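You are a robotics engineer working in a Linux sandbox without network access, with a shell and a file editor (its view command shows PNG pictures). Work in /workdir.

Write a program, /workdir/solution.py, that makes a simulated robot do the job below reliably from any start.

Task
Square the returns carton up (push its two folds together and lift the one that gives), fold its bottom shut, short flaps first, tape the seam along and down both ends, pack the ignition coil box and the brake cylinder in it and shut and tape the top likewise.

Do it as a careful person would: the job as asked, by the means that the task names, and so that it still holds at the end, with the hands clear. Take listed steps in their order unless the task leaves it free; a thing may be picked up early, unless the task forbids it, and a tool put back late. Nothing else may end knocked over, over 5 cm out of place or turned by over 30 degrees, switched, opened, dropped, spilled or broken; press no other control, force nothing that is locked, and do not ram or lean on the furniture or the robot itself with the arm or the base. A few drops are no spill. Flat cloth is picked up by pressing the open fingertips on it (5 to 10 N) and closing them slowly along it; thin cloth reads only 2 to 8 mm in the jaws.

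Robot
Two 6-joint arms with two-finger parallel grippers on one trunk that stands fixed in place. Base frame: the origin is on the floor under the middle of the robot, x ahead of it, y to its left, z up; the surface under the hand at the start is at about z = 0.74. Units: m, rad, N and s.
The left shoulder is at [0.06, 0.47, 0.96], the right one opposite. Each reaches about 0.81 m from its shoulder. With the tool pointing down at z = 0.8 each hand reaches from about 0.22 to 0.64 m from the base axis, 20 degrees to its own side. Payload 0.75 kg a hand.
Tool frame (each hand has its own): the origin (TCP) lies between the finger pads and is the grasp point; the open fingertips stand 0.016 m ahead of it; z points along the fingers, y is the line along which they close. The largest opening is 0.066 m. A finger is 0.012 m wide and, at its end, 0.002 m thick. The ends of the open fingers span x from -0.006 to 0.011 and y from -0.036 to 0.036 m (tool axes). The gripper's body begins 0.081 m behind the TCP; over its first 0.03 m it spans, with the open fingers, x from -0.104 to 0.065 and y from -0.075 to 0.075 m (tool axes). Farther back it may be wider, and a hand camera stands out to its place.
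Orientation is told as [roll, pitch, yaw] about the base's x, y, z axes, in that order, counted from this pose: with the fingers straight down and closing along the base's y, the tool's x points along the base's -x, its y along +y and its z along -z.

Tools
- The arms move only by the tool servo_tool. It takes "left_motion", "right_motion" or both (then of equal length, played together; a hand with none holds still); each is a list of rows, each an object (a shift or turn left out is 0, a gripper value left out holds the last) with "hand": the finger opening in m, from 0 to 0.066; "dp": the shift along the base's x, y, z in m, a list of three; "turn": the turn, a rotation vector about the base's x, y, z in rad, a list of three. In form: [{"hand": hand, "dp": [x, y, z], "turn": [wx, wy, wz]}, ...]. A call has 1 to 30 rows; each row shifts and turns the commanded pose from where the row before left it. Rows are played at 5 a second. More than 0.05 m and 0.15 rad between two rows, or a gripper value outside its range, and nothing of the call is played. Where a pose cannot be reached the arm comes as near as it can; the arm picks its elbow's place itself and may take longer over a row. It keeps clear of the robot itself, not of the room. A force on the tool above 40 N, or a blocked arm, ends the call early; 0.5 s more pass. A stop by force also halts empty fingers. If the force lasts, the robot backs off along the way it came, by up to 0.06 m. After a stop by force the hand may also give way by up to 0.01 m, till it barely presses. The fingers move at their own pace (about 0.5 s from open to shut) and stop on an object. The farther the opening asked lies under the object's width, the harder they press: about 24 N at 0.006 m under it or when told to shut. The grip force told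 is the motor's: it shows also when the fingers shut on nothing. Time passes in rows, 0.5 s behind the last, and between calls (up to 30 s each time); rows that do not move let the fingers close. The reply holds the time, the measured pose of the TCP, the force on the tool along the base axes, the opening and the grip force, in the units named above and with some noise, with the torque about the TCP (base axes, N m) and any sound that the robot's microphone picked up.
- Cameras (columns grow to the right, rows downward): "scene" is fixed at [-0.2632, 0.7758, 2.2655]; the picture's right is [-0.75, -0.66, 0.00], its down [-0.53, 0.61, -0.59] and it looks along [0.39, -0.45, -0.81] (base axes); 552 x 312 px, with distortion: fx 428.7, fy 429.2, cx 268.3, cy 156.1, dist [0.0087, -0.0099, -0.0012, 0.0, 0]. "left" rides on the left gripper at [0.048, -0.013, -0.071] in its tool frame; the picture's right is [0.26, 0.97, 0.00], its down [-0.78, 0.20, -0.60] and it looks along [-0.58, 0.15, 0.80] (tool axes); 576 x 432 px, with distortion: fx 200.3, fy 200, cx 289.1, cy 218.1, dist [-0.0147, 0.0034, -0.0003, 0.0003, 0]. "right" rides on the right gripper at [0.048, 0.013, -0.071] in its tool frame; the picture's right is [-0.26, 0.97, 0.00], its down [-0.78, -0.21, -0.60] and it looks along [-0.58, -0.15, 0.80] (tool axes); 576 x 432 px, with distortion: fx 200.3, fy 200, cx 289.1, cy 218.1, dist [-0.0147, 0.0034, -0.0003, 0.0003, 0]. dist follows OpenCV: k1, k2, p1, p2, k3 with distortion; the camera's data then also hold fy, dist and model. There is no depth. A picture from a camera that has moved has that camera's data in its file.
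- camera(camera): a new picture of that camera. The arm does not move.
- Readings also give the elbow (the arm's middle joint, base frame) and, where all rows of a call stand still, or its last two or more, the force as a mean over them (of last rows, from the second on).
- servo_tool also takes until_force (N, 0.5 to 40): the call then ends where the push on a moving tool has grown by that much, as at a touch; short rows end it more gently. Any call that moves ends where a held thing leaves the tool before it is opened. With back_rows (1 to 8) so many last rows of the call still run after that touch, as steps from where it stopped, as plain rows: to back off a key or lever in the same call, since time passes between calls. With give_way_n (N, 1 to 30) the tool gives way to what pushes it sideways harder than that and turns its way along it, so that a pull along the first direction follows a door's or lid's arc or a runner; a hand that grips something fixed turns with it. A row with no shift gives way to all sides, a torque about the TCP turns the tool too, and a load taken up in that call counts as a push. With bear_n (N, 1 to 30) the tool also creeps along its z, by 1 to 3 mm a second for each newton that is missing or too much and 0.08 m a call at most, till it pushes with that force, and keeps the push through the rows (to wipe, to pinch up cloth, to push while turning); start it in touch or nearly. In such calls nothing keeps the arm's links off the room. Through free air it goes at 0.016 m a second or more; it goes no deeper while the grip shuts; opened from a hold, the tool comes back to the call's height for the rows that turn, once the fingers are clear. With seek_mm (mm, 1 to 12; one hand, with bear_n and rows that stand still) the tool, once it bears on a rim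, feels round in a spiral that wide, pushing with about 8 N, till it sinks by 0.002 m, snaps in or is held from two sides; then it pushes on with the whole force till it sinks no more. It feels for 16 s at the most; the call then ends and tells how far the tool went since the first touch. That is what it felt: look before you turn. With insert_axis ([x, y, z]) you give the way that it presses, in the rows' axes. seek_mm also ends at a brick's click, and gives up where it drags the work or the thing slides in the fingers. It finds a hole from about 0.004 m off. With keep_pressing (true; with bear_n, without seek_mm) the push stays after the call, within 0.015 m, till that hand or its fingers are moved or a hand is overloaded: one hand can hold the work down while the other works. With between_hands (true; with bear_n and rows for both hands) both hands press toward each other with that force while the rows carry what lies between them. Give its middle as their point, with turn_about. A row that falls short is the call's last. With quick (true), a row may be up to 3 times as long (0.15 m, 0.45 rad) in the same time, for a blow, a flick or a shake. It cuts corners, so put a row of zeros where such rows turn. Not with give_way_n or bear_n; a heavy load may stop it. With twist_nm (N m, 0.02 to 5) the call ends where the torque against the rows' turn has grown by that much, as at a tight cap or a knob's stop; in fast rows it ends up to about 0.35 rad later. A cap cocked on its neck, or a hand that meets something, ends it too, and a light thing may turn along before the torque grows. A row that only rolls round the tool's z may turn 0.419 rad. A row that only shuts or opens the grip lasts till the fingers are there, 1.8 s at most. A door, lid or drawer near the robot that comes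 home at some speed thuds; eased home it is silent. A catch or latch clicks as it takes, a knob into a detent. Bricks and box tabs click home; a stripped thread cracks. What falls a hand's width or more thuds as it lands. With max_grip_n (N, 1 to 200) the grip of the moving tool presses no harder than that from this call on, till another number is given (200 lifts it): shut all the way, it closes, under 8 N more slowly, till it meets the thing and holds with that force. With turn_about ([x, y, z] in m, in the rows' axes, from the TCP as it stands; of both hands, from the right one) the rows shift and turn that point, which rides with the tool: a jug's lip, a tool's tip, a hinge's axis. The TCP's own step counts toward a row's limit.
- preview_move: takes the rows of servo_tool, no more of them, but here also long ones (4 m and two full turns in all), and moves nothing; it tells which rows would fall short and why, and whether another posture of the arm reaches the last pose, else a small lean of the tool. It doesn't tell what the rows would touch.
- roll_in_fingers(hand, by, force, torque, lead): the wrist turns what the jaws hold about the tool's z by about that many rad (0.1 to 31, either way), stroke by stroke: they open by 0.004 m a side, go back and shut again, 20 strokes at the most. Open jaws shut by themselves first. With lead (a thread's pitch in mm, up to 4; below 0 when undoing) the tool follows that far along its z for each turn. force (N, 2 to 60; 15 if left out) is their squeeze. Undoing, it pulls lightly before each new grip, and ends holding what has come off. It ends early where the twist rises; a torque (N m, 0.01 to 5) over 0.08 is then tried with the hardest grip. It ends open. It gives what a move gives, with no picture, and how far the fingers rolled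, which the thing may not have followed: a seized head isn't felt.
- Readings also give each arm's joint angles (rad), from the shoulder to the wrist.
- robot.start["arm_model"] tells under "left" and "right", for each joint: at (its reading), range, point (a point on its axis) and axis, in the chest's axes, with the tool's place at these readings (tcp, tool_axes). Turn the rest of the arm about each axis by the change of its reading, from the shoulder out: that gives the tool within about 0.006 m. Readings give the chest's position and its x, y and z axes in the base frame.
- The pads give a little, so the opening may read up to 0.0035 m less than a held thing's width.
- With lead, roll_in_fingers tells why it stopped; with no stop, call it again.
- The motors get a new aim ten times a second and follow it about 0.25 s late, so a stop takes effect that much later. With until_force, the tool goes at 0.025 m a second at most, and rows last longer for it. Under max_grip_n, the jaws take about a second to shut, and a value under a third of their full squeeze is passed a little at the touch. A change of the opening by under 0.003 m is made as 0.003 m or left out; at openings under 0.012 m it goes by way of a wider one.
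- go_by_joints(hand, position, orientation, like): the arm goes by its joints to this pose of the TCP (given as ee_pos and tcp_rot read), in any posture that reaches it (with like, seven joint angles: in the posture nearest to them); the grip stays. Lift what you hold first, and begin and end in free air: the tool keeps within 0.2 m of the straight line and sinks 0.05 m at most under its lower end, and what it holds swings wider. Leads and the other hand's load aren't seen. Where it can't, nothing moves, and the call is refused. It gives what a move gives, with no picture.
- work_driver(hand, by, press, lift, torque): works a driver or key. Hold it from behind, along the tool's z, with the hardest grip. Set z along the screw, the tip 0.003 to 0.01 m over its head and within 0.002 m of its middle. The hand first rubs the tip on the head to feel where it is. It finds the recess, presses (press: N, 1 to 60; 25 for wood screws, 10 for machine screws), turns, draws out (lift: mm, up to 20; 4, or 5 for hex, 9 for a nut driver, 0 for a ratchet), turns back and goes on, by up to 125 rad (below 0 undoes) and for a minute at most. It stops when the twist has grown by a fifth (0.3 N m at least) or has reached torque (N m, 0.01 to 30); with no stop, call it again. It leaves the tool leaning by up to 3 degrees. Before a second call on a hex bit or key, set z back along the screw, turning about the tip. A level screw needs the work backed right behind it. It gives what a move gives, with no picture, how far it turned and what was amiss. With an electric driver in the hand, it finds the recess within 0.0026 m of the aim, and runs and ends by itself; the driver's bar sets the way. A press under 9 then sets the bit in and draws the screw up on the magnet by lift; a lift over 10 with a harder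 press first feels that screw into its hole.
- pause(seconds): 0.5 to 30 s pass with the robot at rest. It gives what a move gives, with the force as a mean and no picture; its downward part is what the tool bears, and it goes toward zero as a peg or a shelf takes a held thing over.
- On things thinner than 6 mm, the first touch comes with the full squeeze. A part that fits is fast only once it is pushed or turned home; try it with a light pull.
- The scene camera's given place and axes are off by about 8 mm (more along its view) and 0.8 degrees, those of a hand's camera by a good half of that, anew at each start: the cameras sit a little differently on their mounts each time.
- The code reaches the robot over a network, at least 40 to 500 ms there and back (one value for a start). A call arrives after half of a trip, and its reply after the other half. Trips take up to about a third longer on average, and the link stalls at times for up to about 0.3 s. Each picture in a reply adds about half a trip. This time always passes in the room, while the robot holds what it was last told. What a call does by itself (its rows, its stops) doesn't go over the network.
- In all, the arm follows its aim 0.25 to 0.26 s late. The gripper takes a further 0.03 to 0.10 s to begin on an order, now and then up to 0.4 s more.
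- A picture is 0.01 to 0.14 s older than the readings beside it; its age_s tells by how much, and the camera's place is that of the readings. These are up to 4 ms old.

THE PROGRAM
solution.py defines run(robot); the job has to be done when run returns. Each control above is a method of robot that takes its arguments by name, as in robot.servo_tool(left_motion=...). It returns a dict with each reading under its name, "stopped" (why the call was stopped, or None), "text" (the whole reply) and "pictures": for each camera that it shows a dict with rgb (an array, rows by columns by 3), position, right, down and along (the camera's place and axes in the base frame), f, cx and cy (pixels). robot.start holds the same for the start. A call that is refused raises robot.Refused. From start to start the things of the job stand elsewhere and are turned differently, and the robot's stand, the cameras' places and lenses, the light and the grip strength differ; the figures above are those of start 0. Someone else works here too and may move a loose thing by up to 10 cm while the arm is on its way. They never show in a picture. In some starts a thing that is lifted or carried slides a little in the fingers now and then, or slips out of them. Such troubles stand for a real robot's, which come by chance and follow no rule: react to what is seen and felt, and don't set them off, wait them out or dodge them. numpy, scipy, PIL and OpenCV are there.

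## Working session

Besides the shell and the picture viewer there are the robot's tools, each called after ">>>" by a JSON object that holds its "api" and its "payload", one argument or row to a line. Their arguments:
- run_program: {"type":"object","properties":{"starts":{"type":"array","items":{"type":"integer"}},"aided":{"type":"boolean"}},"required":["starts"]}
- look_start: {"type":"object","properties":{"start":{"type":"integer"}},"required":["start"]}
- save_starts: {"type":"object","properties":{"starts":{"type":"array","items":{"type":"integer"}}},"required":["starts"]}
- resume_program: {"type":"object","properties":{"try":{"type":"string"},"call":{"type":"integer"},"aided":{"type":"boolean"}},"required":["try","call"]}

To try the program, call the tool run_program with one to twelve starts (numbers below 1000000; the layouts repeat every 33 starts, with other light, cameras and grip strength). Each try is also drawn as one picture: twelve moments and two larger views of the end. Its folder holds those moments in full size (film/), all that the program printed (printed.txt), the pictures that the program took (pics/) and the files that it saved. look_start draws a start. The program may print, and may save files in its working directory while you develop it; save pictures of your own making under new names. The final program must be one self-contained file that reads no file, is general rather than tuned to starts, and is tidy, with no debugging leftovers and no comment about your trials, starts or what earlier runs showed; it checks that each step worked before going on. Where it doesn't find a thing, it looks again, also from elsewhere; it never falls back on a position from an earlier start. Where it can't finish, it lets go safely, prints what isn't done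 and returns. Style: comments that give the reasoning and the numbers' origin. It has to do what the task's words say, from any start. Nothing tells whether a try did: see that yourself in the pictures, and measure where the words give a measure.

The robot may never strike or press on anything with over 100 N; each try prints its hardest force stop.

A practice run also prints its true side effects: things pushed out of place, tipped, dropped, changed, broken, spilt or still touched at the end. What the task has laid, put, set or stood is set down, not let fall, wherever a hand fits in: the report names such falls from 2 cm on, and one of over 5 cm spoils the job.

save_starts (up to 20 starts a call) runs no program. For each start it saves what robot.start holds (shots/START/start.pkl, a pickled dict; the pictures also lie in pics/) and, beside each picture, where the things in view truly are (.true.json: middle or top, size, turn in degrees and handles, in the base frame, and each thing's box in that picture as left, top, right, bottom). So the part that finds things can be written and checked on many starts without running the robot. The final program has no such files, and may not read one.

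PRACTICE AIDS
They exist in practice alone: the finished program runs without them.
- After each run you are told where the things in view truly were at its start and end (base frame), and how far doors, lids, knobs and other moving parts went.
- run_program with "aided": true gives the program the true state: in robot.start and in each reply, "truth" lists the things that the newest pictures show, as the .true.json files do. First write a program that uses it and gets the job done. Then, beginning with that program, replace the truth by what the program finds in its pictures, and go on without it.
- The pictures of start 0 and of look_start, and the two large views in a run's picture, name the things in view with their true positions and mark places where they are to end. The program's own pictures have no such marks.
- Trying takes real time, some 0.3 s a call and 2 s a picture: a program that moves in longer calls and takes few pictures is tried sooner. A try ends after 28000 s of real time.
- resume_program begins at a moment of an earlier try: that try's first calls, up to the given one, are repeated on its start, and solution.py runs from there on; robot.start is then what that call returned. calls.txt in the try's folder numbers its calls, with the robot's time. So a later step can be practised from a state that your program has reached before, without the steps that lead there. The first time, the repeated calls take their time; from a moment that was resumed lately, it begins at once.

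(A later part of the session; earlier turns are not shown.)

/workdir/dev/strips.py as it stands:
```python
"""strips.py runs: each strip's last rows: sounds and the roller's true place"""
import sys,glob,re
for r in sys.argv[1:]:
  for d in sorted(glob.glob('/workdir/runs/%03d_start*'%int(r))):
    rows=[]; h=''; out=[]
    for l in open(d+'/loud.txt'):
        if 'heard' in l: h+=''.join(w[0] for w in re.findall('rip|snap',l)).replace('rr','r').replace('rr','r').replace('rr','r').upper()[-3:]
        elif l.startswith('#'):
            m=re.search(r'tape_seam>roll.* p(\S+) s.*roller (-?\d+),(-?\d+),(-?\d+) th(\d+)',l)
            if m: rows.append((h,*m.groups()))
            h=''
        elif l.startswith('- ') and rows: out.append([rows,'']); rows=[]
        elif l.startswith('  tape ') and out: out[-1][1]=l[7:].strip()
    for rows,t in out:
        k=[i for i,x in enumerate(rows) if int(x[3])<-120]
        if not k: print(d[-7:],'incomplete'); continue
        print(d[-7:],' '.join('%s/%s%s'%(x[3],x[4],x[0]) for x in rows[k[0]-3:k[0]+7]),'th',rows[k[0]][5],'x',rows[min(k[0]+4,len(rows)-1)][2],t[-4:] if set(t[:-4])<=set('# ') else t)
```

>>> {"api": "run_program", "payload": {
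  "starts": [31,55,29,38,40,41,42,43,45,46,47,48],
  "aided": true
}}

```text
start 31: the program ran to its end; ended at 1831 s after 776 calls; force stops 0; side effects: none; picture: runs/105_start31/film.png
truly, at the start (base frame, m): returns carton middle [0.346, -0.167, 0.742], turned -73.0 degrees; ignition coil box middle [0.544, 0.141, 0.767], turned -100.0 degrees; returns carton inside top [0.304, -0.18, 0.828], turned -73.0 degrees; brake cylinder middle [0.424, 0.162, 0.763], turned -81.0 degrees; returns carton back wall middle [0.395, -0.33, 0.752], turned to 178.0 degrees (shut 90.0, open 0.0); returns carton back bottom flap middle [0.305, -0.357, 0.752], turned to 0.0 degrees (shut 90.0, open 0.0); returns carton front bottom flap middle [0.256, -0.194, 0.742], turned to 0.0 degrees (shut 90.0, open 0.0); returns carton left wall middle [0.336, -0.134, 0.749], turned to 2.0 degrees (shut 90.0, open 0.0); returns carton left bottom flap middle [0.25, -0.159, 0.749], turned to 0.0 degrees (shut 90.0, open 0.0); returns carton back top flap middle [0.485, -0.303, 0.752], turned to 0.0 degrees (shut 90.0, open 0.0); returns carton front top flap middle [0.436, -0.14, 0.742], turned to 0.0 degrees (shut 90.0, open 0.0); returns carton left top flap middle [0.422, -0.108, 0.749], turned to 0.0 degrees (shut 90.0, open 0.0)
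truly, at the end (base frame, m): returns carton middle [0.449, -0.156, 0.792], turned -81.0 degrees; returns carton right top flap middle [0.375, -0.248, 0.835], turned to 95.0 degrees (shut 90.0, open 0.0); returns carton right wall middle [0.382, -0.291, 0.792], turned to 89.6 degrees (shut 90.0, open 0.0); returns carton back top flap middle [0.32, -0.177, 0.843], turned to 90.5 degrees (shut 90.0, open 0.0); returns carton front top flap middle [0.406, -0.163, 0.843], turned to 90.4 degrees (shut 90.0, open 0.0); returns carton back wall middle [0.277, -0.184, 0.792], turned to 90.4 degrees (shut 90.0, open 0.0); returns carton left top flap middle [0.351, -0.092, 0.836], turned to 94.2 degrees (shut 90.0, open 0.0)
truly, parts that move: returns carton back wall turns from 90 (shut) to 0 (open) degrees: 178 at the start, 45 to 178 on the way, 90.4 at the end; returns carton back bottom flap turns from 90 (shut) to 0 (open) degrees: 0 at the start, -0.1 to 90.6 on the way, 90 at the end; returns carton front bottom flap turns from 90 (shut) to 0 (open) degrees: 0 at the start, 0 to 90.7 on the way, 90 at the end; returns carton left wall turns from 90 (shut) to 0 (open) degrees: 2 at the start, 2 to 135 on the way, 89.6 at the end; returns carton left bottom flap turns from 90 (shut) to 0 (open) degrees: 0 at the start, 0 to 160.2 on the way, 89.7 at the end; returns carton back top flap turns from 90 (shut) to 0 (open) degrees: 0 at the start, -42.4 to 90.7 on the way, 90.5 at the end; returns carton front top flap turns from 90 (shut) to 0 (open) degrees: 0 at the start, -46.7 to 90.7 on the way, 90.4 at the end; returns carton left top flap turns from 90 (shut) to 0 (open) degrees: 0 at the start, 0 to 154.9 on the way, 94.2 at the end

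start 55: the program ran to its end; ended at 1853 s after 824 calls; force stops 0; side effects: none; picture: runs/105_start55/film.png
truly, at the start (base frame, m): returns carton middle [0.402, -0.115, 0.742], turned -90.0 degrees; ignition coil box middle [0.633, 0.23, 0.767], turned -58.0 degrees; returns carton inside top [0.357, -0.115, 0.828], turned -90.0 degrees; brake cylinder middle [0.454, 0.282, 0.763], turned -35.0 degrees; returns carton left bottom flap middle [0.312, -0.08, 0.749], turned to 0.0 degrees (shut 90.0, open 0.0); returns carton front bottom flap middle [0.308, -0.115, 0.742], turned to 0.0 degrees (shut 90.0, open 0.0); returns carton left wall middle [0.402, -0.08, 0.749], turned to 2.0 degrees (shut 90.0, open 0.0); returns carton left top flap middle [0.492, -0.08, 0.749], turned to 0.0 degrees (shut 90.0, open 0.0); returns carton front top flap middle [0.496, -0.115, 0.742], turned to 0.0 degrees (shut 90.0, open 0.0); returns carton back bottom flap middle [0.308, -0.285, 0.752], turned to 0.0 degrees (shut 90.0, open 0.0); returns carton back wall middle [0.402, -0.285, 0.752], turned to 178.0 degrees (shut 90.0, open 0.0); returns carton back top flap middle [0.496, -0.285, 0.752], turned to 0.0 degrees (shut 90.0, open 0.0); carton leaflet middle [0.732, -0.2, 0.873], turned -90.0 degrees
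truly, at the end (base frame, m): returns carton middle [0.464, -0.171, 0.792], turned -81.0 degrees; returns carton right top flap middle [0.391, -0.261, 0.835], turned to 95.7 degrees (shut 90.0, open 0.0); returns carton right wall middle [0.397, -0.304, 0.792], turned to 90.3 degrees (shut 90.0, open 0.0); returns carton back top flap middle [0.335, -0.19, 0.843], turned to 90.6 degrees (shut 90.0, open 0.0); returns carton front top flap middle [0.421, -0.177, 0.843], turned to 90.5 degrees (shut 90.0, open 0.0); returns carton back wall middle [0.292, -0.196, 0.792], turned to 89.7 degrees (shut 90.0, open 0.0); returns carton left top flap middle [0.366, -0.105, 0.834], turned to 96.4 degrees (shut 90.0, open 0.0)
truly, parts that move: returns carton left bottom flap turns from 90 (shut) to 0 (open) degrees: 0 at the start, 0 to 157.2 on the way, 90.2 at the end; returns carton front bottom flap turns from 90 (shut) to 0 (open) degrees: 0 at the start, 0 to 90.6 on the way, 90 at the end; returns carton left wall turns from 90 (shut) to 0 (open) degrees: 2 at the start, 2 to 135 on the way, 90.3 at the end; returns carton left top flap turns from 90 (shut) to 0 (open) degrees: 0 at the start, 0 to 156.7 on the way, 96.4 at the end; returns carton front top flap turns from 90 (shut) to 0 (open) degrees: 0 at the start, -47.7 to 90.6 on the way, 90.5 at the end; returns carton back bottom flap turns from 90 (shut) to 0 (open) degrees: 0 at the start, -0.2 to 90.6 on the way, 90 at the end; returns carton back wall turns from 90 (shut) to 0 (open) degrees: 178 at the start, 45 to 178 on the way, 89.7 at the end; returns carton back top flap turns from 90 (shut) to 0 (open) degrees: 0 at the start, -39.8 to 90.7 on the way, 90.6 at the end

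start 29: the program ran to its end; ended at 1961 s after 877 calls; force stops 0; side effects: none; picture: runs/105_start29/film.png
truly, at the start (base frame, m): ignition coil box middle [0.59, 0.237, 0.767], turned -8.0 degrees; returns carton inside top [0.331, -0.145, 0.828], turned -117.0 degrees; brake cylinder middle [0.37, 0.191, 0.763], turned -121.0 degrees; returns carton left bottom flap middle [0.306, -0.093, 0.749], turned to 0.0 degrees (shut 90.0, open 0.0); returns carton left wall middle [0.387, -0.134, 0.749], turned to 2.0 degrees (shut 90.0, open 0.0); returns carton front bottom flap middle [0.287, -0.123, 0.742], turned to 0.0 degrees (shut 90.0, open 0.0); returns carton back bottom flap middle [0.211, -0.275, 0.752], turned to 0.0 degrees (shut 90.0, open 0.0); returns carton back wall middle [0.295, -0.317, 0.752], turned to 178.0 degrees (shut 90.0, open 0.0); returns carton left top flap middle [0.467, -0.174, 0.749], turned to 0.0 degrees (shut 90.0, open 0.0); returns carton front top flap middle [0.455, -0.207, 0.742], turned to 0.0 degrees (shut 90.0, open 0.0); returns carton back top flap middle [0.379, -0.359, 0.752], turned to 0.0 degrees (shut 90.0, open 0.0)
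truly, at the end (base frame, m): returns carton middle [0.448, -0.176, 0.792], turned -81.0 degrees; ignition coil box middle [0.377, -0.176, 0.771], turned 9.0 degrees; returns carton right top flap middle [0.374, -0.268, 0.835], turned to 95.9 degrees (shut 90.0, open 0.0); returns carton back top flap middle [0.311, -0.198, 0.869], turned to 53.6 degrees (shut 90.0, open 0.0); returns carton right wall middle [0.381, -0.31, 0.792], turned to 89.4 degrees (shut 90.0, open 0.0); returns carton front top flap middle [0.414, -0.181, 0.869], turned to 53.5 degrees (shut 90.0, open 0.0); returns carton back wall middle [0.277, -0.203, 0.792], turned to 90.6 degrees (shut 90.0, open 0.0); returns carton right bottom flap middle [0.374, -0.267, 0.745], turned to 89.7 degrees (shut 90.0, open 0.0); returns carton left top flap middle [0.351, -0.112, 0.836], turned to 94.5 degrees (shut 90.0, open 0.0); red tape gun middle [0.469, -0.655, 0.769], turned -62.0 degrees
truly, parts that move: returns carton left bottom flap turns from 90 (shut) to 0 (open) degrees: 0 at the start, 0 to 155.6 on the way, 90.5 at the end; returns carton left wall turns from 90 (shut) to 0 (open) degrees: 2 at the start, 2 to 135 on the way, 89.4 at the end; returns carton front bottom flap turns from 90 (shut) to 0 (open) degrees: 0 at the start, 0 to 90.6 on the way, 90 at the end; returns carton back bottom flap turns from 90 (shut) to 0 (open) degrees: 0 at the start, -0.1 to 90.6 on the way, 90 at the end; returns carton back wall turns from 90 (shut) to 0 (open) degrees: 178 at the start, 45 to 178 on the way, 90.6 at the end; returns carton left top flap turns from 90 (shut) to 0 (open) degrees: 0 at the start, 0 to 155.4 on the way, 94.5 at the end; returns carton front top flap turns from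 90 (shut) to 0 (open) degrees: 0 at the start, -43.9 to 90.7 on the way, 53.5 at the end; returns carton back top flap turns from 90 (shut) to 0 (open) degrees: 0 at the start, -37.9 to 90.8 on the way, 53.6 at the end
Stopped, since the tape gun has been moved. Not done: shutting and taping the top, putting the tape gun back

start 38: the program ran to its end; ended at 2308 s after 1018 calls; force stops 0; side effects: none; picture: runs/105_start38/film.png
truly, at the start (base frame, m): returns carton middle [0.324, -0.128, 0.742], turned -95.0 degrees; ignition coil box middle [0.553, 0.152, 0.767], turned -76.0 degrees; returns carton inside top [0.28, -0.124, 0.828], turned -95.0 degrees; brake cylinder middle [0.297, 0.09, 0.763], turned -83.0 degrees; returns carton back wall middle [0.309, -0.297, 0.752], turned to 178.0 degrees (shut 90.0, open 0.0); returns carton back top flap middle [0.403, -0.306, 0.752], turned to 0.0 degrees (shut 90.0, open 0.0); returns carton back bottom flap middle [0.216, -0.289, 0.752], turned to 0.0 degrees (shut 90.0, open 0.0); returns carton front top flap middle [0.418, -0.136, 0.742], turned to 0.0 degrees (shut 90.0, open 0.0); returns carton left wall middle [0.327, -0.093, 0.749], turned to 2.0 degrees (shut 90.0, open 0.0); returns carton left top flap middle [0.417, -0.101, 0.749], turned to 0.0 degrees (shut 90.0, open 0.0); returns carton front bottom flap middle [0.231, -0.12, 0.742], turned to 0.0 degrees (shut 90.0, open 0.0); returns carton left bottom flap middle [0.238, -0.085, 0.749], turned to 0.0 degrees (shut 90.0, open 0.0); carton leaflet middle [0.695, -0.247, 0.873], turned -90.0 degrees
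truly, at the end (base frame, m): returns carton middle [0.453, -0.175, 0.792], turned -84.0 degrees; returns carton right top flap middle [0.374, -0.262, 0.835], turned to 95.0 degrees (shut 90.0, open 0.0); returns carton right wall middle [0.378, -0.305, 0.792], turned to 89.8 degrees (shut 90.0, open 0.0); returns carton back top flap middle [0.323, -0.188, 0.843], turned to 90.6 degrees (shut 90.0, open 0.0); returns carton front top flap middle [0.41, -0.18, 0.843], turned to 90.5 degrees (shut 90.0, open 0.0); returns carton back wall middle [0.28, -0.193, 0.792], turned to 90.2 degrees (shut 90.0, open 0.0); returns carton left top flap middle [0.359, -0.106, 0.835], turned to 94.9 degrees (shut 90.0, open 0.0)
truly, parts that move: returns carton back wall turns from 90 (shut) to 0 (open) degrees: 178 at the start, 45 to 178 on the way, 90.2 at the end; returns carton back top flap turns from 90 (shut) to 0 (open) degrees: 0 at the start, -39.4 to 90.6 on the way, 90.6 at the end; returns carton back bottom flap turns from 90 (shut) to 0 (open) degrees: 0 at the start, -0.2 to 90.6 on the way, 90 at the end; returns carton front top flap turns from 90 (shut) to 0 (open) degrees: 0 at the start, -46.6 to 90.6 on the way, 90.5 at the end; returns carton left wall turns from 90 (shut) to 0 (open) degrees: 2 at the start, 2 to 135 on the way, 89.8 at the end; returns carton left top flap turns from 90 (shut) to 0 (open) degrees: 0 at the start, 0 to 155.8 on the way, 94.9 at the end; returns carton front bottom flap turns from 90 (shut) to 0 (open) degrees: 0 at the start, 0 to 90.7 on the way, 90 at the end; returns carton left bottom flap turns from 90 (shut) to 0 (open) degrees: 0 at the start, 0 to 154.1 on the way, 89.7 at the end

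start 40: the program ran to its end; ended at 1705 s after 778 calls; force stops 0; side effects: none; picture: runs/105_start40/film.png
truly, at the start (base frame, m): returns carton middle [0.397, -0.126, 0.742], turned -108.0 degrees; ignition coil box middle [0.473, 0.193, 0.767], turned -48.0 degrees; returns carton inside top [0.354, -0.112, 0.828], turned -108.0 degrees; brake cylinder middle [0.341, 0.281, 0.763], turned -71.0 degrees; returns carton left bottom flap middle [0.322, -0.065, 0.749], turned to 0.0 degrees (shut 90.0, open 0.0); returns carton front bottom flap middle [0.307, -0.097, 0.742], turned to 0.0 degrees (shut 90.0, open 0.0); returns carton left wall middle [0.407, -0.092, 0.749], turned to 2.0 degrees (shut 90.0, open 0.0); returns carton back bottom flap middle [0.255, -0.258, 0.752], turned to 0.0 degrees (shut 90.0, open 0.0); returns carton back wall middle [0.344, -0.287, 0.752], turned to 178.0 degrees (shut 90.0, open 0.0); returns carton left top flap middle [0.493, -0.12, 0.749], turned to 0.0 degrees (shut 90.0, open 0.0); returns carton front top flap middle [0.486, -0.155, 0.742], turned to 0.0 degrees (shut 90.0, open 0.0); returns carton back top flap middle [0.434, -0.316, 0.752], turned to 0.0 degrees (shut 90.0, open 0.0)
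truly, at the end (base frame, m): returns carton middle [0.444, -0.186, 0.792], turned -81.0 degrees; returns carton right top flap middle [0.371, -0.275, 0.837], turned to 93.5 degrees (shut 90.0, open 0.0); returns carton right wall middle [0.377, -0.318, 0.792], turned to 91.1 degrees (shut 90.0, open 0.0); returns carton back top flap middle [0.315, -0.202, 0.843], turned to 90.5 degrees (shut 90.0, open 0.0); returns carton front top flap middle [0.402, -0.193, 0.843], turned to 90.3 degrees (shut 90.0, open 0.0); returns carton back wall middle [0.272, -0.209, 0.792], turned to 88.9 degrees (shut 90.0, open 0.0); returns carton left top flap middle [0.345, -0.12, 0.834], turned to 97.4 degrees (shut 90.0, open 0.0)
truly, parts that move: returns carton left bottom flap turns from 90 (shut) to 0 (open) degrees: 0 at the start, 0 to 159.2 on the way, 89.7 at the end; returns carton front bottom flap turns from 90 (shut) to 0 (open) degrees: 0 at the start, -1.2 to 90.5 on the way, 90 at the end; returns carton left wall turns from 90 (shut) to 0 (open) degrees: 2 at the start, 2 to 135 on the way, 91.1 at the end; returns carton back bottom flap turns from 90 (shut) to 0 (open) degrees: 0 at the start, -1.2 to 90.5 on the way, 90 at the end; returns carton back wall turns from 90 (shut) to 0 (open) degrees: 178 at the start, 45 to 178 on the way, 88.9 at the end; returns carton left top flap turns from 90 (shut) to 0 (open) degrees: 0 at the start, 0 to 160.4 on the way, 97.4 at the end; returns carton front top flap turns from 90 (shut) to 0 (open) degrees: 0 at the start, -46.9 to 90.4 on the way, 90.3 at the end; returns carton back top flap turns from 90 (shut) to 0 (open) degrees: 0 at the start, -41.9 to 90.6 on the way, 90.5 at the end

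start 41: the program ran to its end; ended at 1895 s after 836 calls; force stops 1, the hardest at 50 N; side effects: none; picture: runs/105_start41/film.png
truly, at the start (base frame, m): returns carton middle [0.339, -0.084, 0.742], turned -86.0 degrees; ignition coil box middle [0.301, 0.204, 0.767], turned 62.0 degrees; returns carton inside top [0.295, -0.087, 0.828], turned -86.0 degrees; brake cylinder middle [0.477, 0.148, 0.763], turned 57.0 degrees; returns carton back wall middle [0.35, -0.253, 0.752], turned to 178.0 degrees (shut 90.0, open 0.0); returns carton back top flap middle [0.443, -0.247, 0.752], turned to 0.0 degrees (shut 90.0, open 0.0); returns carton back bottom flap middle [0.256, -0.259, 0.752], turned to 0.0 degrees (shut 90.0, open 0.0); returns carton left wall middle [0.337, -0.049, 0.749], turned to 2.0 degrees (shut 90.0, open 0.0); returns carton front top flap middle [0.433, -0.078, 0.742], turned to 0.0 degrees (shut 90.0, open 0.0); returns carton left top flap middle [0.427, -0.043, 0.749], turned to 0.0 degrees (shut 90.0, open 0.0); returns carton front bottom flap middle [0.245, -0.09, 0.742], turned to 0.0 degrees (shut 90.0, open 0.0); returns carton left bottom flap middle [0.247, -0.054, 0.749], turned to 0.0 degrees (shut 90.0, open 0.0); carton leaflet middle [0.719, -0.267, 0.873], turned -98.0 degrees
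truly, at the end (base frame, m): returns carton middle [0.432, -0.189, 0.792], turned -83.0 degrees; returns carton right top flap middle [0.355, -0.275, 0.836], turned to 94.6 degrees (shut 90.0, open 0.0); returns carton right wall middle [0.359, -0.318, 0.792], turned to 91.0 degrees (shut 90.0, open 0.0); returns carton back top flap middle [0.302, -0.2, 0.843], turned to 90.5 degrees (shut 90.0, open 0.0); returns carton front top flap middle [0.389, -0.194, 0.843], turned to 90.4 degrees (shut 90.0, open 0.0); returns carton back wall middle [0.259, -0.205, 0.792], turned to 89.0 degrees (shut 90.0, open 0.0); returns carton left top flap middle [0.336, -0.119, 0.835], turned to 95.5 degrees (shut 90.0, open 0.0)
truly, parts that move: returns carton back wall turns from 90 (shut) to 0 (open) degrees: 178 at the start, 45 to 178 on the way, 89 at the end; returns carton back top flap turns from 90 (shut) to 0 (open) degrees: 0 at the start, -39.7 to 90.6 on the way, 90.5 at the end; returns carton back bottom flap turns from 90 (shut) to 0 (open) degrees: 0 at the start, 0 to 90.6 on the way, 90 at the end; returns carton left wall turns from 90 (shut) to 0 (open) degrees: 2 at the start, 2 to 135 on the way, 91 at the end; returns carton front top flap turns from 90 (shut) to 0 (open) degrees: 0 at the start, -48.8 to 90.5 on the way, 90.4 at the end; returns carton left top flap turns from 90 (shut) to 0 (open) degrees: 0 at the start, 0 to 156.8 on the way, 95.5 at the end; returns carton front bottom flap turns from 90 (shut) to 0 (open) degrees: 0 at the start, 0 to 90.6 on the way, 90 at the end; returns carton left bottom flap turns from 90 (shut) to 0 (open) degrees: 0 at the start, 0 to 160 on the way, 89.7 at the end

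start 42: the program ran to its end; ended at 837 s after 321 calls; force stops 1, the hardest at 40 N; side effects: none; picture: runs/105_start42/film.png
truly, at the start (base frame, m): ignition coil box middle [0.69, 0.216, 0.767], turned 174.0 degrees; returns carton inside top [0.299, -0.124, 0.828], turned -62.0 degrees; brake cylinder middle [0.517, 0.166, 0.763], turned -156.0 degrees; returns carton left bottom flap middle [0.242, -0.115, 0.749], turned to 0.0 degrees (shut 90.0, open 0.0); returns carton front bottom flap middle [0.255, -0.147, 0.742], turned to 0.0 degrees (shut 90.0, open 0.0); returns carton left wall middle [0.321, -0.072, 0.749], turned to 2.0 degrees (shut 90.0, open 0.0); returns carton back bottom flap middle [0.336, -0.297, 0.752], turned to 0.0 degrees (shut 90.0, open 0.0); returns carton back wall middle [0.418, -0.253, 0.752], turned to 178.0 degrees (shut 90.0, open 0.0); returns carton left top flap middle [0.401, -0.03, 0.749], turned to 0.0 degrees (shut 90.0, open 0.0); returns carton front top flap middle [0.421, -0.059, 0.742], turned to 0.0 degrees (shut 90.0, open 0.0); returns carton back top flap middle [0.501, -0.209, 0.752], turned to 0.0 degrees (shut 90.0, open 0.0)
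truly, at the end (base frame, m): returns carton middle [0.242, -0.216, 0.876], turned -82.0 degrees; ignition coil box middle [0.69, 0.216, 0.767], turned 174.0 degrees; returns carton inside top [0.327, -0.204, 0.921], turned -82.0 degrees; brake cylinder middle [0.517, 0.166, 0.763], turned -156.0 degrees; returns carton right bottom flap middle [0.339, -0.282, 0.919], turned to 95.2 degrees (shut 90.0, open 0.0); returns carton right wall middle [0.345, -0.324, 0.876], turned to 89.9 degrees (shut 90.0, open 0.0); returns carton front bottom flap middle [0.276, -0.211, 0.953], turned to 53.5 degrees (shut 90.0, open 0.0); returns carton back bottom flap middle [0.379, -0.196, 0.953], turned to 53.4 degrees (shut 90.0, open 0.0); returns carton right top flap middle [0.345, -0.324, 0.787], turned to -0.0 degrees (shut 90.0, open 0.0); returns carton back wall middle [0.413, -0.191, 0.876], turned to 90.1 degrees (shut 90.0, open 0.0); returns carton left bottom flap middle [0.316, -0.126, 0.918], turned to 97.1 degrees (shut 90.0, open 0.0); returns carton front top flap middle [0.242, -0.216, 0.783], turned to 0.1 degrees (shut 90.0, open 0.0); returns carton back top flap middle [0.412, -0.191, 0.783], turned to 1.3 degrees (shut 90.0, open 0.0); returns carton left wall middle [0.31, -0.083, 0.876], turned to 89.9 degrees (shut 90.0, open 0.0)
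truly, parts that move: returns carton left bottom flap turns from 90 (shut) to 0 (open) degrees: 0 at the start, 0 to 159.9 on the way, 97.1 at the end; returns carton front bottom flap turns from 90 (shut) to 0 (open) degrees: 0 at the start, 0 to 90.6 on the way, 53.5 at the end; returns carton left wall turns from 90 (shut) to 0 (open) degrees: 2 at the start, 2 to 135 on the way, 89.9 at the end; returns carton back bottom flap turns from 90 (shut) to 0 (open) degrees: 0 at the start, 0 to 90.5 on the way, 53.4 at the end; returns carton back wall turns from 90 (shut) to 0 (open) degrees: 178 at the start, 45 to 178 on the way, 90.1 at the end; returns carton left top flap turns from 90 (shut) to 0 (open) degrees: 0 at the start, 0 to 0 on the way, 0 at the end; returns carton front top flap turns from 90 (shut) to 0 (open) degrees: 0 at the start, -1.9 to 2 on the way, 0.1 at the end; returns carton back top flap turns from 90 (shut) to 0 (open) degrees: 0 at the start, -0.8 to 3.6 on the way, 1.3 at the end
Stopped, since the right hand cannot reach [ 0.45 -0.55  1.15]. Not done: shutting and taping the bottom, turning it upright, spreading the top flaps, packing the brake cylinder, packing the ignition coil box, shutting and taping the top, putting the tape gun back

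start 43: the program ran to its end; ended at 1625 s after 729 calls; force stops 0; side effects: none; picture: runs/105_start43/film.png
truly, at the start (base frame, m): returns carton middle [0.304, -0.039, 0.742], turned -72.0 degrees; ignition coil box middle [0.502, 0.327, 0.767], turned 165.0 degrees; returns carton inside top [0.262, -0.052, 0.828], turned -72.0 degrees; brake cylinder middle [0.379, 0.3, 0.763], turned 51.0 degrees; returns carton left wall middle [0.293, -0.005, 0.749], turned to 2.0 degrees (shut 90.0, open 0.0); returns carton front top flap middle [0.393, -0.01, 0.742], turned to 0.0 degrees (shut 90.0, open 0.0); returns carton left top flap middle [0.379, 0.022, 0.749], turned to 0.0 degrees (shut 90.0, open 0.0); returns carton back wall middle [0.356, -0.201, 0.752], turned to 178.0 degrees (shut 90.0, open 0.0); returns carton back top flap middle [0.445, -0.172, 0.752], turned to 0.0 degrees (shut 90.0, open 0.0); returns carton left bottom flap middle [0.208, -0.033, 0.749], turned to 0.0 degrees (shut 90.0, open 0.0); returns carton front bottom flap middle [0.215, -0.067, 0.742], turned to 0.0 degrees (shut 90.0, open 0.0); returns carton back bottom flap middle [0.266, -0.229, 0.752], turned to 0.0 degrees (shut 90.0, open 0.0); carton leaflet middle [0.646, -0.019, 0.873], turned -87.0 degrees
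truly, at the end (base frame, m): returns carton middle [0.401, -0.155, 0.792], turned -84.0 degrees; returns carton right top flap middle [0.323, -0.242, 0.835], turned to 95.6 degrees (shut 90.0, open 0.0); returns carton right wall middle [0.327, -0.285, 0.792], turned to 90.6 degrees (shut 90.0, open 0.0); returns carton front top flap middle [0.358, -0.16, 0.843], turned to 90.4 degrees (shut 90.0, open 0.0); returns carton back top flap middle [0.271, -0.167, 0.843], turned to 90.5 degrees (shut 90.0, open 0.0); returns carton back wall middle [0.228, -0.172, 0.792], turned to 89.4 degrees (shut 90.0, open 0.0); red tape gun middle [0.56, -0.491, 0.769], turned -26.0 degrees; returns carton left top flap middle [0.305, -0.085, 0.835], turned to 95.7 degrees (shut 90.0, open 0.0)
truly, parts that move: returns carton left wall turns from 90 (shut) to 0 (open) degrees: 2 at the start, 2 to 135 on the way, 90.6 at the end; returns carton front top flap turns from 90 (shut) to 0 (open) degrees: 0 at the start, -46.5 to 90.6 on the way, 90.4 at the end; returns carton left top flap turns from 90 (shut) to 0 (open) degrees: 0 at the start, 0 to 155.8 on the way, 95.7 at the end; returns carton back wall turns from 90 (shut) to 0 (open) degrees: 178 at the start, 45 to 178 on the way, 89.4 at the end; returns carton back top flap turns from 90 (shut) to 0 (open) degrees: 0 at the start, -41.7 to 90.7 on the way, 90.5 at the end; returns carton left bottom flap turns from 90 (shut) to 0 (open) degrees: 0 at the start, 0 to 158.8 on the way, 92.3 at the end; returns carton front bottom flap turns from 90 (shut) to 0 (open) degrees: 0 at the start, 0 to 90.7 on the way, 90 at the end; returns carton back bottom flap turns from 90 (shut) to 0 (open) degrees: 0 at the start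, -0.1 to 90.6 on the way, 90 at the end

start 45: the program ran to its end; ended at 1734 s after 785 calls; force stops 0; side effects: none; picture: runs/105_start45/film.png
truly, at the start (base frame, m): returns carton middle [0.333, -0.089, 0.742], turned -99.0 degrees; ignition coil box middle [0.313, 0.227, 0.767], turned -43.0 degrees; returns carton inside top [0.289, -0.083, 0.828], turned -99.0 degrees; brake cylinder middle [0.45, 0.188, 0.763], turned -130.0 degrees; returns carton left wall middle [0.339, -0.055, 0.749], turned to 2.0 degrees (shut 90.0, open 0.0); returns carton left bottom flap middle [0.25, -0.041, 0.749], turned to 0.0 degrees (shut 90.0, open 0.0); returns carton back wall middle [0.308, -0.257, 0.752], turned to 178.0 degrees (shut 90.0, open 0.0); returns carton left top flap middle [0.428, -0.068, 0.749], turned to 0.0 degrees (shut 90.0, open 0.0); returns carton back bottom flap middle [0.215, -0.243, 0.752], turned to 0.0 degrees (shut 90.0, open 0.0); returns carton front bottom flap middle [0.241, -0.075, 0.742], turned to 0.0 degrees (shut 90.0, open 0.0); returns carton back top flap middle [0.401, -0.271, 0.752], turned to 0.0 degrees (shut 90.0, open 0.0); returns carton front top flap middle [0.426, -0.103, 0.742], turned to 0.0 degrees (shut 90.0, open 0.0); returns carton right wall middle [0.302, -0.292, 0.745], turned to 2.0 degrees (shut 90.0, open 0.0); returns carton right top flap middle [0.391, -0.305, 0.745], turned to -0.0 degrees (shut 90.0, open 0.0); carton leaflet middle [0.65, -0.08, 0.873], turned -89.0 degrees
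truly, at the end (base frame, m): returns carton middle [0.452, -0.18, 0.792], turned -81.0 degrees; returns carton right top flap middle [0.378, -0.271, 0.835], turned to 95.9 degrees (shut 90.0, open 0.0); returns carton right wall middle [0.384, -0.313, 0.792], turned to 90.1 degrees (shut 90.0, open 0.0); returns carton back top flap middle [0.323, -0.199, 0.843], turned to 90.5 degrees (shut 90.0, open 0.0); returns carton front top flap middle [0.409, -0.187, 0.843], turned to 90.4 degrees (shut 90.0, open 0.0); returns carton back wall middle [0.28, -0.205, 0.792], turned to 89.9 degrees (shut 90.0, open 0.0); red tape gun middle [0.437, -0.635, 0.769], turned 18.0 degrees; returns carton left top flap middle [0.354, -0.115, 0.836], turned to 94.5 degrees (shut 90.0, open 0.0)
truly, parts that move: returns carton left wall turns from 90 (shut) to 0 (open) degrees: 2 at the start, 2 to 135 on the way, 90.1 at the end; returns carton left bottom flap turns from 90 (shut) to 0 (open) degrees: 0 at the start, 0 to 159.2 on the way, 89.7 at the end; returns carton back wall turns from 90 (shut) to 0 (open) degrees: 178 at the start, 45 to 178 on the way, 89.9 at the end; returns carton left top flap turns from 90 (shut) to 0 (open) degrees: 0 at the start, 0 to 153.6 on the way, 94.5 at the end; returns carton back bottom flap turns from 90 (shut) to 0 (open) degrees: 0 at the start, 0 to 90.6 on the way, 90 at the end; returns carton front bottom flap turns from 90 (shut) to 0 (open) degrees: 0 at the start, 0 to 90.7 on the way, 90 at the end; returns carton back top flap turns from 90 (shut) to 0 (open) degrees: 0 at the start, -42.5 to 90.7 on the way, 90.5 at the end; returns carton front top flap turns from 90 (shut) to 0 (open) degrees: 0 at the start, -44.4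 to 90.6 on the way, 90.4 at the end

start 46: the program ran to its end; ended at 1737 s after 764 calls; force stops 0; side effects: none; picture: runs/105_start46/film.png
truly, at the start (base frame, m): returns carton middle [0.32, -0.142, 0.742], turned -67.0 degrees; ignition coil box middle [0.422, 0.237, 0.767], turned -5.0 degrees; returns carton inside top [0.28, -0.16, 0.828], turned -67.0 degrees; brake cylinder middle [0.287, 0.197, 0.763], turned -78.0 degrees; returns carton left wall middle [0.306, -0.11, 0.749], turned to 2.0 degrees (shut 90.0, open 0.0); returns carton back wall middle [0.388, -0.298, 0.752], turned to 178.0 degrees (shut 90.0, open 0.0); returns carton front top flap middle [0.406, -0.104, 0.742], turned to 0.0 degrees (shut 90.0, open 0.0); returns carton left top flap middle [0.389, -0.074, 0.749], turned to 0.0 degrees (shut 90.0, open 0.0); returns carton back top flap middle [0.474, -0.26, 0.752], turned to 0.0 degrees (shut 90.0, open 0.0); returns carton front bottom flap middle [0.234, -0.179, 0.742], turned to 0.0 degrees (shut 90.0, open 0.0); returns carton left bottom flap middle [0.224, -0.145, 0.749], turned to 0.0 degrees (shut 90.0, open 0.0); returns carton back bottom flap middle [0.302, -0.335, 0.752], turned to 0.0 degrees (shut 90.0, open 0.0); carton leaflet middle [0.601, -0.096, 0.873], turned -72.0 degrees
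truly, at the end (base frame, m): returns carton middle [0.447, -0.154, 0.792], turned -81.0 degrees; returns carton right top flap middle [0.373, -0.247, 0.836], turned to 94.8 degrees (shut 90.0, open 0.0); returns carton right wall middle [0.38, -0.29, 0.792], turned to 88.6 degrees (shut 90.0, open 0.0); returns carton back top flap middle [0.319, -0.178, 0.843], turned to 90.4 degrees (shut 90.0, open 0.0); returns carton front top flap middle [0.405, -0.161, 0.843], turned to 90.4 degrees (shut 90.0, open 0.0); red tape gun middle [0.386, -0.615, 0.769], turned 0.0 degrees; returns carton back wall middle [0.276, -0.184, 0.792], turned to 91.4 degrees (shut 90.0, open 0.0); returns carton left top flap middle [0.351, -0.091, 0.835], turned to 96.1 degrees (shut 90.0, open 0.0)
truly, parts that move: returns carton left wall turns from 90 (shut) to 0 (open) degrees: 2 at the start, 2 to 135 on the way, 88.6 at the end; returns carton back wall turns from 90 (shut) to 0 (open) degrees: 178 at the start, 45 to 178 on the way, 91.4 at the end; returns carton front top flap turns from 90 (shut) to 0 (open) degrees: 0 at the start, -46.1 to 90.5 on the way, 90.4 at the end; returns carton left top flap turns from 90 (shut) to 0 (open) degrees: 0 at the start, 0 to 157.8 on the way, 96.1 at the end; returns carton back top flap turns from 90 (shut) to 0 (open) degrees: 0 at the start, -41 to 90.5 on the way, 90.4 at the end; returns carton front bottom flap turns from 90 (shut) to 0 (open) degrees: 0 at the start, 0 to 90.6 on the way, 90 at the end; returns carton left bottom flap turns from 90 (shut) to 0 (open) degrees: 0 at the start, 0 to 158 on the way, 89.7 at the end; returns carton back bottom flap turns from 90 (shut) to 0 (open) degrees: 0 at the start, -0.3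 to 90.6 on the way, 90 at the end

start 47: the program ran to its end; ended at 2060 s after 789 calls; force stops 0; side effects: none; picture: runs/105_start47/film.png
truly, at the start (base frame, m): returns carton middle [0.429, -0.169, 0.742], turned -68.0 degrees; ignition coil box middle [0.628, 0.156, 0.767], turned -136.0 degrees; returns carton inside top [0.387, -0.186, 0.828], turned -68.0 degrees; brake cylinder middle [0.501, 0.225, 0.763], turned 86.0 degrees; returns carton left bottom flap middle [0.332, -0.17, 0.749], turned to 0.0 degrees (shut 90.0, open 0.0); returns carton front bottom flap middle [0.341, -0.204, 0.742], turned to 0.0 degrees (shut 90.0, open 0.0); returns carton left wall middle [0.416, -0.137, 0.749], turned to 2.0 degrees (shut 90.0, open 0.0); returns carton back bottom flap middle [0.404, -0.362, 0.752], turned to 0.0 degrees (shut 90.0, open 0.0); returns carton back wall middle [0.492, -0.327, 0.752], turned to 178.0 degrees (shut 90.0, open 0.0); returns carton left top flap middle [0.499, -0.103, 0.749], turned to 0.0 degrees (shut 90.0, open 0.0); returns carton front top flap middle [0.516, -0.135, 0.742], turned to 0.0 degrees (shut 90.0, open 0.0); returns carton back top flap middle [0.579, -0.292, 0.752], turned to 0.0 degrees (shut 90.0, open 0.0)
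truly, at the end (base frame, m): returns carton middle [0.481, -0.165, 0.792], turned -81.0 degrees; returns carton right top flap middle [0.408, -0.257, 0.836], turned to 94.6 degrees (shut 90.0, open 0.0); returns carton right wall middle [0.414, -0.299, 0.792], turned to 89.9 degrees (shut 90.0, open 0.0); returns carton back top flap middle [0.352, -0.186, 0.843], turned to 90.5 degrees (shut 90.0, open 0.0); returns carton front top flap middle [0.438, -0.172, 0.843], turned to 90.4 degrees (shut 90.0, open 0.0); returns carton back wall middle [0.31, -0.192, 0.792], turned to 90.1 degrees (shut 90.0, open 0.0); returns carton left top flap middle [0.383, -0.101, 0.833], turned to 98.1 degrees (shut 90.0, open 0.0)
truly, parts that move: returns carton left bottom flap turns from 90 (shut) to 0 (open) degrees: 0 at the start, 0 to 160.2 on the way, 89.7 at the end; returns carton front bottom flap turns from 90 (shut) to 0 (open) degrees: 0 at the start, 0 to 90.7 on the way, 90 at the end; returns carton left wall turns from 90 (shut) to 0 (open) degrees: 2 at the start, 2 to 135 on the way, 89.9 at the end; returns carton back bottom flap turns from 90 (shut) to 0 (open) degrees: 0 at the start, 0 to 90.7 on the way, 90 at the end; returns carton back wall turns from 90 (shut) to 0 (open) degrees: 178 at the start, 45 to 178 on the way, 90.1 at the end; returns carton left top flap turns from 90 (shut) to 0 (open) degrees: 0 at the start, 0 to 161 on the way, 98.1 at the end; returns carton front top flap turns from 90 (shut) to 0 (open) degrees: 0 at the start, -45.6 to 90.8 on the way, 90.4 at the end; returns carton back top flap turns from 90 (shut) to 0 (open) degrees: 0 at the start, -40.4 to 90.8 on the way, 90.5 at the end

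start 48: the program ran to its end; ended at 1958 s after 803 calls; force stops 0; side effects: none; picture: runs/105_start48/film.png
truly, at the start (base frame, m): returns carton middle [0.439, -0.264, 0.742], turned -88.0 degrees; ignition coil box middle [0.721, 0.23, 0.767], turned -3.0 degrees; returns carton inside top [0.394, -0.266, 0.828], turned -88.0 degrees; brake cylinder middle [0.304, 0.088, 0.763], turned -58.0 degrees; returns carton left wall middle [0.437, -0.229, 0.749], turned to 2.0 degrees (shut 90.0, open 0.0); returns carton left top flap middle [0.527, -0.226, 0.749], turned to 0.0 degrees (shut 90.0, open 0.0); returns carton front top flap middle [0.532, -0.261, 0.742], turned to 0.0 degrees (shut 90.0, open 0.0); returns carton back wall middle [0.445, -0.434, 0.752], turned to 178.0 degrees (shut 90.0, open 0.0); returns carton left bottom flap middle [0.347, -0.233, 0.749], turned to 0.0 degrees (shut 90.0, open 0.0); returns carton front bottom flap middle [0.345, -0.268, 0.742], turned to 0.0 degrees (shut 90.0, open 0.0); returns carton back top flap middle [0.539, -0.431, 0.752], turned to 0.0 degrees (shut 90.0, open 0.0); returns carton back bottom flap middle [0.351, -0.438, 0.752], turned to 0.0 degrees (shut 90.0, open 0.0); carton leaflet middle [0.755, -0.288, 0.873], turned -73.0 degrees
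truly, at the end (base frame, m): returns carton middle [0.447, -0.175, 0.792], turned -84.0 degrees; returns carton right top flap middle [0.369, -0.262, 0.834], turned to 97.4 degrees (shut 90.0, open 0.0); returns carton right wall middle [0.373, -0.305, 0.792], turned to 90.2 degrees (shut 90.0, open 0.0); returns carton back top flap middle [0.317, -0.187, 0.843], turned to 90.6 degrees (shut 90.0, open 0.0); returns carton front top flap middle [0.404, -0.179, 0.843], turned to 90.5 degrees (shut 90.0, open 0.0); returns carton back wall middle [0.274, -0.192, 0.792], turned to 89.8 degrees (shut 90.0, open 0.0); returns carton left top flap middle [0.353, -0.105, 0.835], turned to 96.1 degrees (shut 90.0, open 0.0)
truly, parts that move: returns carton left wall turns from 90 (shut) to 0 (open) degrees: 2 at the start, 2 to 135 on the way, 90.2 at the end; returns carton left top flap turns from 90 (shut) to 0 (open) degrees: 0 at the start, 0 to 155.9 on the way, 96.1 at the end; returns carton front top flap turns from 90 (shut) to 0 (open) degrees: 0 at the start, -44.1 to 90.7 on the way, 90.5 at the end; returns carton back wall turns from 90 (shut) to 0 (open) degrees: 178 at the start, 45 to 178 on the way, 89.8 at the end; returns carton left bottom flap turns from 90 (shut) to 0 (open) degrees: 0 at the start, 0 to 157.2 on the way, 89.7 at the end; returns carton front bottom flap turns from 90 (shut) to 0 (open) degrees: 0 at the start, 0 to 90.6 on the way, 90 at the end; returns carton back top flap turns from 90 (shut) to 0 (open) degrees: 0 at the start, -39.2 to 90.8 on the way, 90.6 at the end; returns carton back bottom flap turns from 90 (shut) to 0 (open) degrees: 0 at the start, 0 to 90.6 on the way, 90 at the end
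```

```bash
cd /workdir; cp -r src old/src_105; cd dev; cat f.sh; grep -E 'TROUBLE|NOTE' ../runs/105_start*/log.txt | sed 's#../runs/105_##; s#/log.txt:##' | cut -c1-220
```

```text
#!/bin/bash
# f.sh [pattern] [run] : short digest of the logs of the last run
n=${2:-$(ls /workdir/runs | tail -1 | cut -c1-3)}
for d in /workdir/runs/${n}_*; do echo "== $(basename $d)"; cat $d/log.txt $d/printed.txt | grep -E "${1:-TROUBLE|Stopped|Error|^=====|NOTE.*(stopped|thud|crack)}" | cut -c1-${3:-190}; done
start29  NOTE #482 ['heard: thud', 'stopped in row 23 (right hand): the held thing left the tool'] w 0,0
start29!! TROUBLE return_gun a move was cut short (stopped in row 23 (right hand): the held thing left the tool; the commanded pose is now the measured one)
start29!! TROUBLE return_gun the tape gun has been moved
start29!! TROUBLE return_gun the tape gun has been moved
start29!! TROUBLE return_gun the tape gun has been moved
start29!! TROUBLE pack the brake cylinder has been moved
start29!! TROUBLE lay_strip the tape gun has been moved
start29!! TROUBLE lay_strip the tape gun has been moved
start29!! TROUBLE lay_strip the tape gun has been moved
start31!! TROUBLE pack the ignition coil box has been moved
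start41  NOTE #651 ['stopped in row 6 (right hand): the held thing left the tool'] w 0,0
start41!! TROUBLE lay_strip a move was cut short (stopped in row 6 (right hand): the held thing left the tool; the commanded pose is now the measured one)
start41  NOTE #747 ['stopped in row 27 (right hand): the held thing left the tool'] w 0,0
start41!! TROUBLE return_gun a move was cut short (stopped in row 27 (right hand): the held thing left the tool; the commanded pose is now the measured one)
start41  NOTE #797 ['stopped in row 1 (right hand): the force on the tool passed its limit at 50 N'] w 0,34
start41!! TROUBLE return_gun a move was cut short (stopped in row 1 (right hand): the force on the tool passed its limit at 50 N (the readings are from after the stop); the commanded pose is now the measured one)
start42  NOTE #292 ['stopped in row 5 (right hand): the force on the tool passed its limit at 40 N'] w 0,22
start42!! TROUBLE lay_strip a move was cut short (stopped in row 5 (right hand): the force on the tool passed its limit at 40 N (the readings are from after the stop); the commanded pose is now the measured one)
start42!! TROUBLE lay_strip the right hand cannot reach [ 0.45 -0.55  1.15]
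start42!! TROUBLE lay_strip the right hand cannot reach [ 0.45 -0.55  1.15]
start42!! TROUBLE lay_strip the right hand cannot reach [ 0.45 -0.55  1.15]
start47!! TROUBLE pack the brake cylinder has been moved
start48!! TROUBLE pack the brake cylinder has been moved
start55  NOTE #366 ['heard: thud', 'stopped in row 11 (right hand): the held thing left the tool'] w 0,0
start55!! TROUBLE return_gun a move was cut short (stopped in row 11 (right hand): the held thing left the tool; the commanded pose is now the measured one)
start55!! TROUBLE return_gun there is no room to take the tape gun
start55!! TROUBLE return_gun the tape gun stood on edge
```

```bash
cd /workdir/dev; python3 strips.py 105 | cut -c1-170; grep -h '  gap' ../runs/105_start*/log.txt | tr -d '\n' | sed 's/  gap//g' | cut -c1-900
```

```text
start29 -71/16R -97/17R -99/16 -123/15 -139/0 -136/-3 -138/-4 -137/-4 -137/-5 -137/-6 th 35 x -13 ....
start29 -83/18R -111/17R -113/17 -139/13 -149/4 -144/-7 -139/-10 -139/-13 -137/-11R -138/-34R th 37 x 3 ####
start31 -84/16R -108/15R -111/14 -137/9 -146/2 -142/-11 -135/-13 -135/-13R -134/-14 -136/-39R th 37 x 7 ####
start31 -85/15R -111/14R -113/14 -136/10 -146/1 -143/-12 -133/-13 -133/-13 -135/-16R -134/-39R th 37 x 0 ####
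start38 -76/16R -102/15R -104/15 -139/2 -146/-5 -144/-21 -137/-23R -139/-27 -139/-26 -139/-48R th 38 x -3 #######################. .... ####
start38 -74/18 -102/17 -103/17 -138/7 -144/-1 -143/-16 -137/-23 -138/-25 -136/-23 -137/-48 th 38 x -13 #######################. .... ####
start38 -88/17R -113/17R -115/16 -145/9 -152/-1 -150/-13 -136/-11 -138/-13 -138/-13 -137/-37R th 38 x 5 ####
start38 -86/14R -113/14R -112/16 -145/6 -151/-2 -147/-16 -136/-17 -136/-19 -136/-18R -135/-42R th 38 x -9 ####
start40 -91/14R -116/14R -116/15 -141/13 -149/6 -147/-8 -142/-10 -142/-11R -141/-11 -143/-36R th 37 x -7 ####
start40 -86/14R -113/15R -115/15 -141/12 -148/3 -146/-11 -139/-12 -140/-13R -138/-12 -140/-38R th 37 x -10 ####
start41 -88/15R -111/15R -114/16 -142/10 -149/0 -146/-13 -140/-15 -140/-16 -140/-16R -139/-38R th 37 x -7 ####
start41 -87/17R -112/17R -112/17 -143/6 -150/-2 -149/-14 -136/-13 -137/-13 -135/-13 -135/-40R th 38 x -13 ####
start43 -87/15R -111/16R -112/17 -138/12 -148/2 -144/-9 -138/-12 -140/-14R -140/-13 -139/-38R th 37 x -9 ####
start43 -82/18R -108/18R -108/17 -139/7 -148/-1 -146/-14 -136/-15 -135/-15R -136/-15 -137/-40R th 37 x -15 ####
start45 -86/14R -111/14R -112/15 -139/8 -145/1 -144/-14 -139/-16R -139/-16R -140/-17R -139/-41R th 37 x -3 ####
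start45 -82/15R -110/15R -110/16 -136/10 -144/2 -142/-12 -136/-15 -135/-14R -136/-15 -136/-39R th 37 x -6 ####
start46 -82/18R -107/17R -109/17 -139/9 -145/4 -144/-11 -139/-16 -140/-21R -139/-19 -140/-42R th 38 x 6 ####
start46 -87/17R -110/18R -111/20 -142/12 -151/2 -146/-11 -137/-13 -139/-17 -137/-15R -136/-38R th 38 x 8 ####
start47 -81/15R -110/16R -110/15 -137/10 -146/1 -142/-12 -134/-13 -134/-13R -135/-14 -133/-39R th 37 x -2 ####
start47 -83/16R -111/17R -114/16 -137/13 -145/2 -139/-11 -132/-12 -130/-11R -133/-13 -132/-35R th 37 x -3 ####
start48 -86/16R -114/15R -112/16 -140/9 -148/1 -147/-13 -136/-13 -137/-13 -137/-14R -137/-37R th 37 x -11 ####
start48 -84/17R -110/16R -114/15 -137/12 -147/2 -145/-11 -134/-10 -135/-11R -134/-12 -135/-36R th 37 x -11 ####
start55 -80/16R -107/15R -108/16 -138/10 -149/0 -144/-14 -140/-18 -141/-19R -139/-19 -138/-42R th 37 x 8 ####
start55 -79/16R -107/15R -107/17 -139/5 -146/-2 -143/-13 -133/-14 -135/-15R -135/-15 -135/-41R th 38 x -2 ####
 [1.67, 2.38] [0.02, -0.05] [0.02, 0.05] [0.02, 0.04] [0.03, 0.05] [2.4, 2.3] [2.28, 2.04] [2.43, 2.13] [2.31, 2.54] [0.02, -0.07] [0.02, -0.0] [2.54, 2.64] [-0.01, -0.01] [-0.01, -0.03] [1.3, 2.57] [0.01, -0.06] [0.02, 0.06] [0.02, 0.06] [0.02, 0.04] [0.02, 0.05] [0.02, 0.05] [2.37, 2.63] [-0.02, -0.02] [-0.02, -0.06] [2.44, 2.52] [0.03, -0.08] [0.02, -0.01] [2.0, 1.86] [-0.01, -0.03] [-0.01, -0.03] [1.69, 2.55] [0.03, -0.05] [0.01, -0.01] [2.46, 2.64] [2.39, 2.77] [-0.01, 0.01] [-0.02, -0.01] [2.09, 2.82] [1.67, 2.62] [0.02, -0.08] [0.02, 0.05] [2.75, 3.04] [-0.01, -0.01] [-0.01, 0.13] [1.64, 2.65] [0.02, -0.07] [0.02, 0.06] [1.93, 2.4] [-0.0, -0.03] [-0.01, -0.03] [1.76, 2.64] [0.03, -0.06] [0.02, 0.05] [2.15, 2.3] [-0.02, -0.01] [-0.01, -0.04] [1.53, 2.5] [0.03, -0.08] [0.03, -0.01] [1.98,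 2.65] [-0.02, -0.04] [-0.02, -0.03] [2.04, 2.72] [0.02, -0.06] [0.02, 0.05] [2.9, 2.67] [-0.02,
```

```bash
cd /workdir/dev; grep -n -A12 '#482' ../runs/105_start29/log.txt | cut -c1-200; grep -E 'still there|find tape' ../runs/105_start29/log.txt | tail -14 | tr '\n' ';' | cut -c1-700; echo; grep -B8 -A6 '^#292' ../runs/105_start42/loud.txt | cut -c1-200
```

```text
110:  NOTE #482 ['heard: thud', 'stopped in row 23 (right hand): the held thing left the tool'] w 0,0
111-!! TROUBLE return_gun a move was cut short (stopped in row 23 (right hand): the held thing left the tool; the commanded pose is now the measured one)
112-- return_gun #488 t1084
113-  see_carton 0.81 118 [90]
114-   model  c(323,-192,874) y12.1 W90.5 [ 0  0 -1  0 91 94 89 92] | true c(320,-190,876) y12.1 W89.5 b:l96,r96,f91,b90 t:l0,f-1,b1
115-  find tape gun [ 0.4082 -0.7842 36.804 ] 0 0.57
116-  find tape gun [ 0.39   -0.766  26.4018] 0 0.49
117-  still there tape gun -0.62 3261
118-!! TROUBLE return_gun the tape gun has been moved
119-- return_gun #512 t1140
120-  find tape gun [ 0.4072 -0.7837 36.9431] 0 0.42
121-  find tape gun [ 0.392  -0.7681 27.6786] 0 0.47
122-  still there tape gun -0.62 3129
  find tape gun [ 0.3787 -0.7486 17.5849] 0 0.4;  find tape gun [ 0.3791 -0.7486 17.6467] 0 0.39;  find tape gun [ 0.3807 -0.7503 18.4292] 0 0.55;  still there tape gun -0.66 3216;  still there brake cylinder -0.97 1637;  still there brake cylinder 0.88 1492;  still there ignition coil box 0.82 3970;  find tape gun [ 0.3651 -0.7128  1.0976] 0 0.27;  find tape gun [ 0.3951 -0.7707 29.3898] 0 0.55;  still there tape gun -0.64 3147;  find tape gun [ 0.3939 -0.7701 28.921 ] 0 0.43;  still there tape gun -0.61 3111;  find tape gun [ 0.3929 -0.7691 28.2059] 0 0.45;  still there tape gun -0.61 3127;

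#285 take_gun>travel R(648,-739,866) e1,1,-1 F-4,2,1 w50 b: t:
#286 ready_gun>take_gun R(645,-740,822) e-1,0,0 F2,-1,2 w50 b: t:
  still there tape gun 0.81 2842
#288 ready_gun>take_gun R(646,-740,780) e-1,0,-2 F-9,5,3 w50 b: t:
#289 ready_gun>take_gun R(647,-742,777) e1,-2,0 F-8,5,3 w50 b: t:
#290 ready_gun>take_gun R(649,-741,778) e2,-1,1 F-8,4,3 w22 b: t:
#291 ready_gun>take_gun R(644,-738,886) e-3,2,-11 F3,-2,-9 w22 p-27.6 s-1.0 tip 28,4,7 w21.8 roller 400,-617,-157 th90
  NOTE #292 ['stopped in row 5 (right hand): the force on the tool passed its limit at 40 N'] w 0,22
#292 ready_gun>tilt_gun R(622,-716,883) e0,0,0 F-9,5,-3 w22 p-32.6 s-1.5 tip 28,5,7 w21.8 roller 382,-597,-157 th93
!! TROUBLE lay_strip a move was cut short (stopped in row 5 (right hand): the force on the tool passed its limit at 40 N (the readings are from after the stop); the commanded pose is now the measured 
#293 retreat>retreat L(349,421,1089) e0,0,0 F3,0,0 w0 b: t:
#294 retreat>retreat R(630,-721,896) e7,-4,12 F-1,1,-8 w22 p-26.3 s-0.7 tip 27,5,8 w21.8 roller 381,-601,-159 th92
#295 retreat>retreat L(349,422,1224) e0,1,5 F-5,1,-6 w0 b: t:
#296 retreat>retreat R(629,-720,1019) e7,-3,15 F-8,4,-8 w22 p-14.3 s-1.1 tip 24,4,13 w21.7 roller 352,-603,-72 th92
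#297 park>travel L(349,421,1092) e-1,1,2 F5,-1,3 w0 b: t:
```

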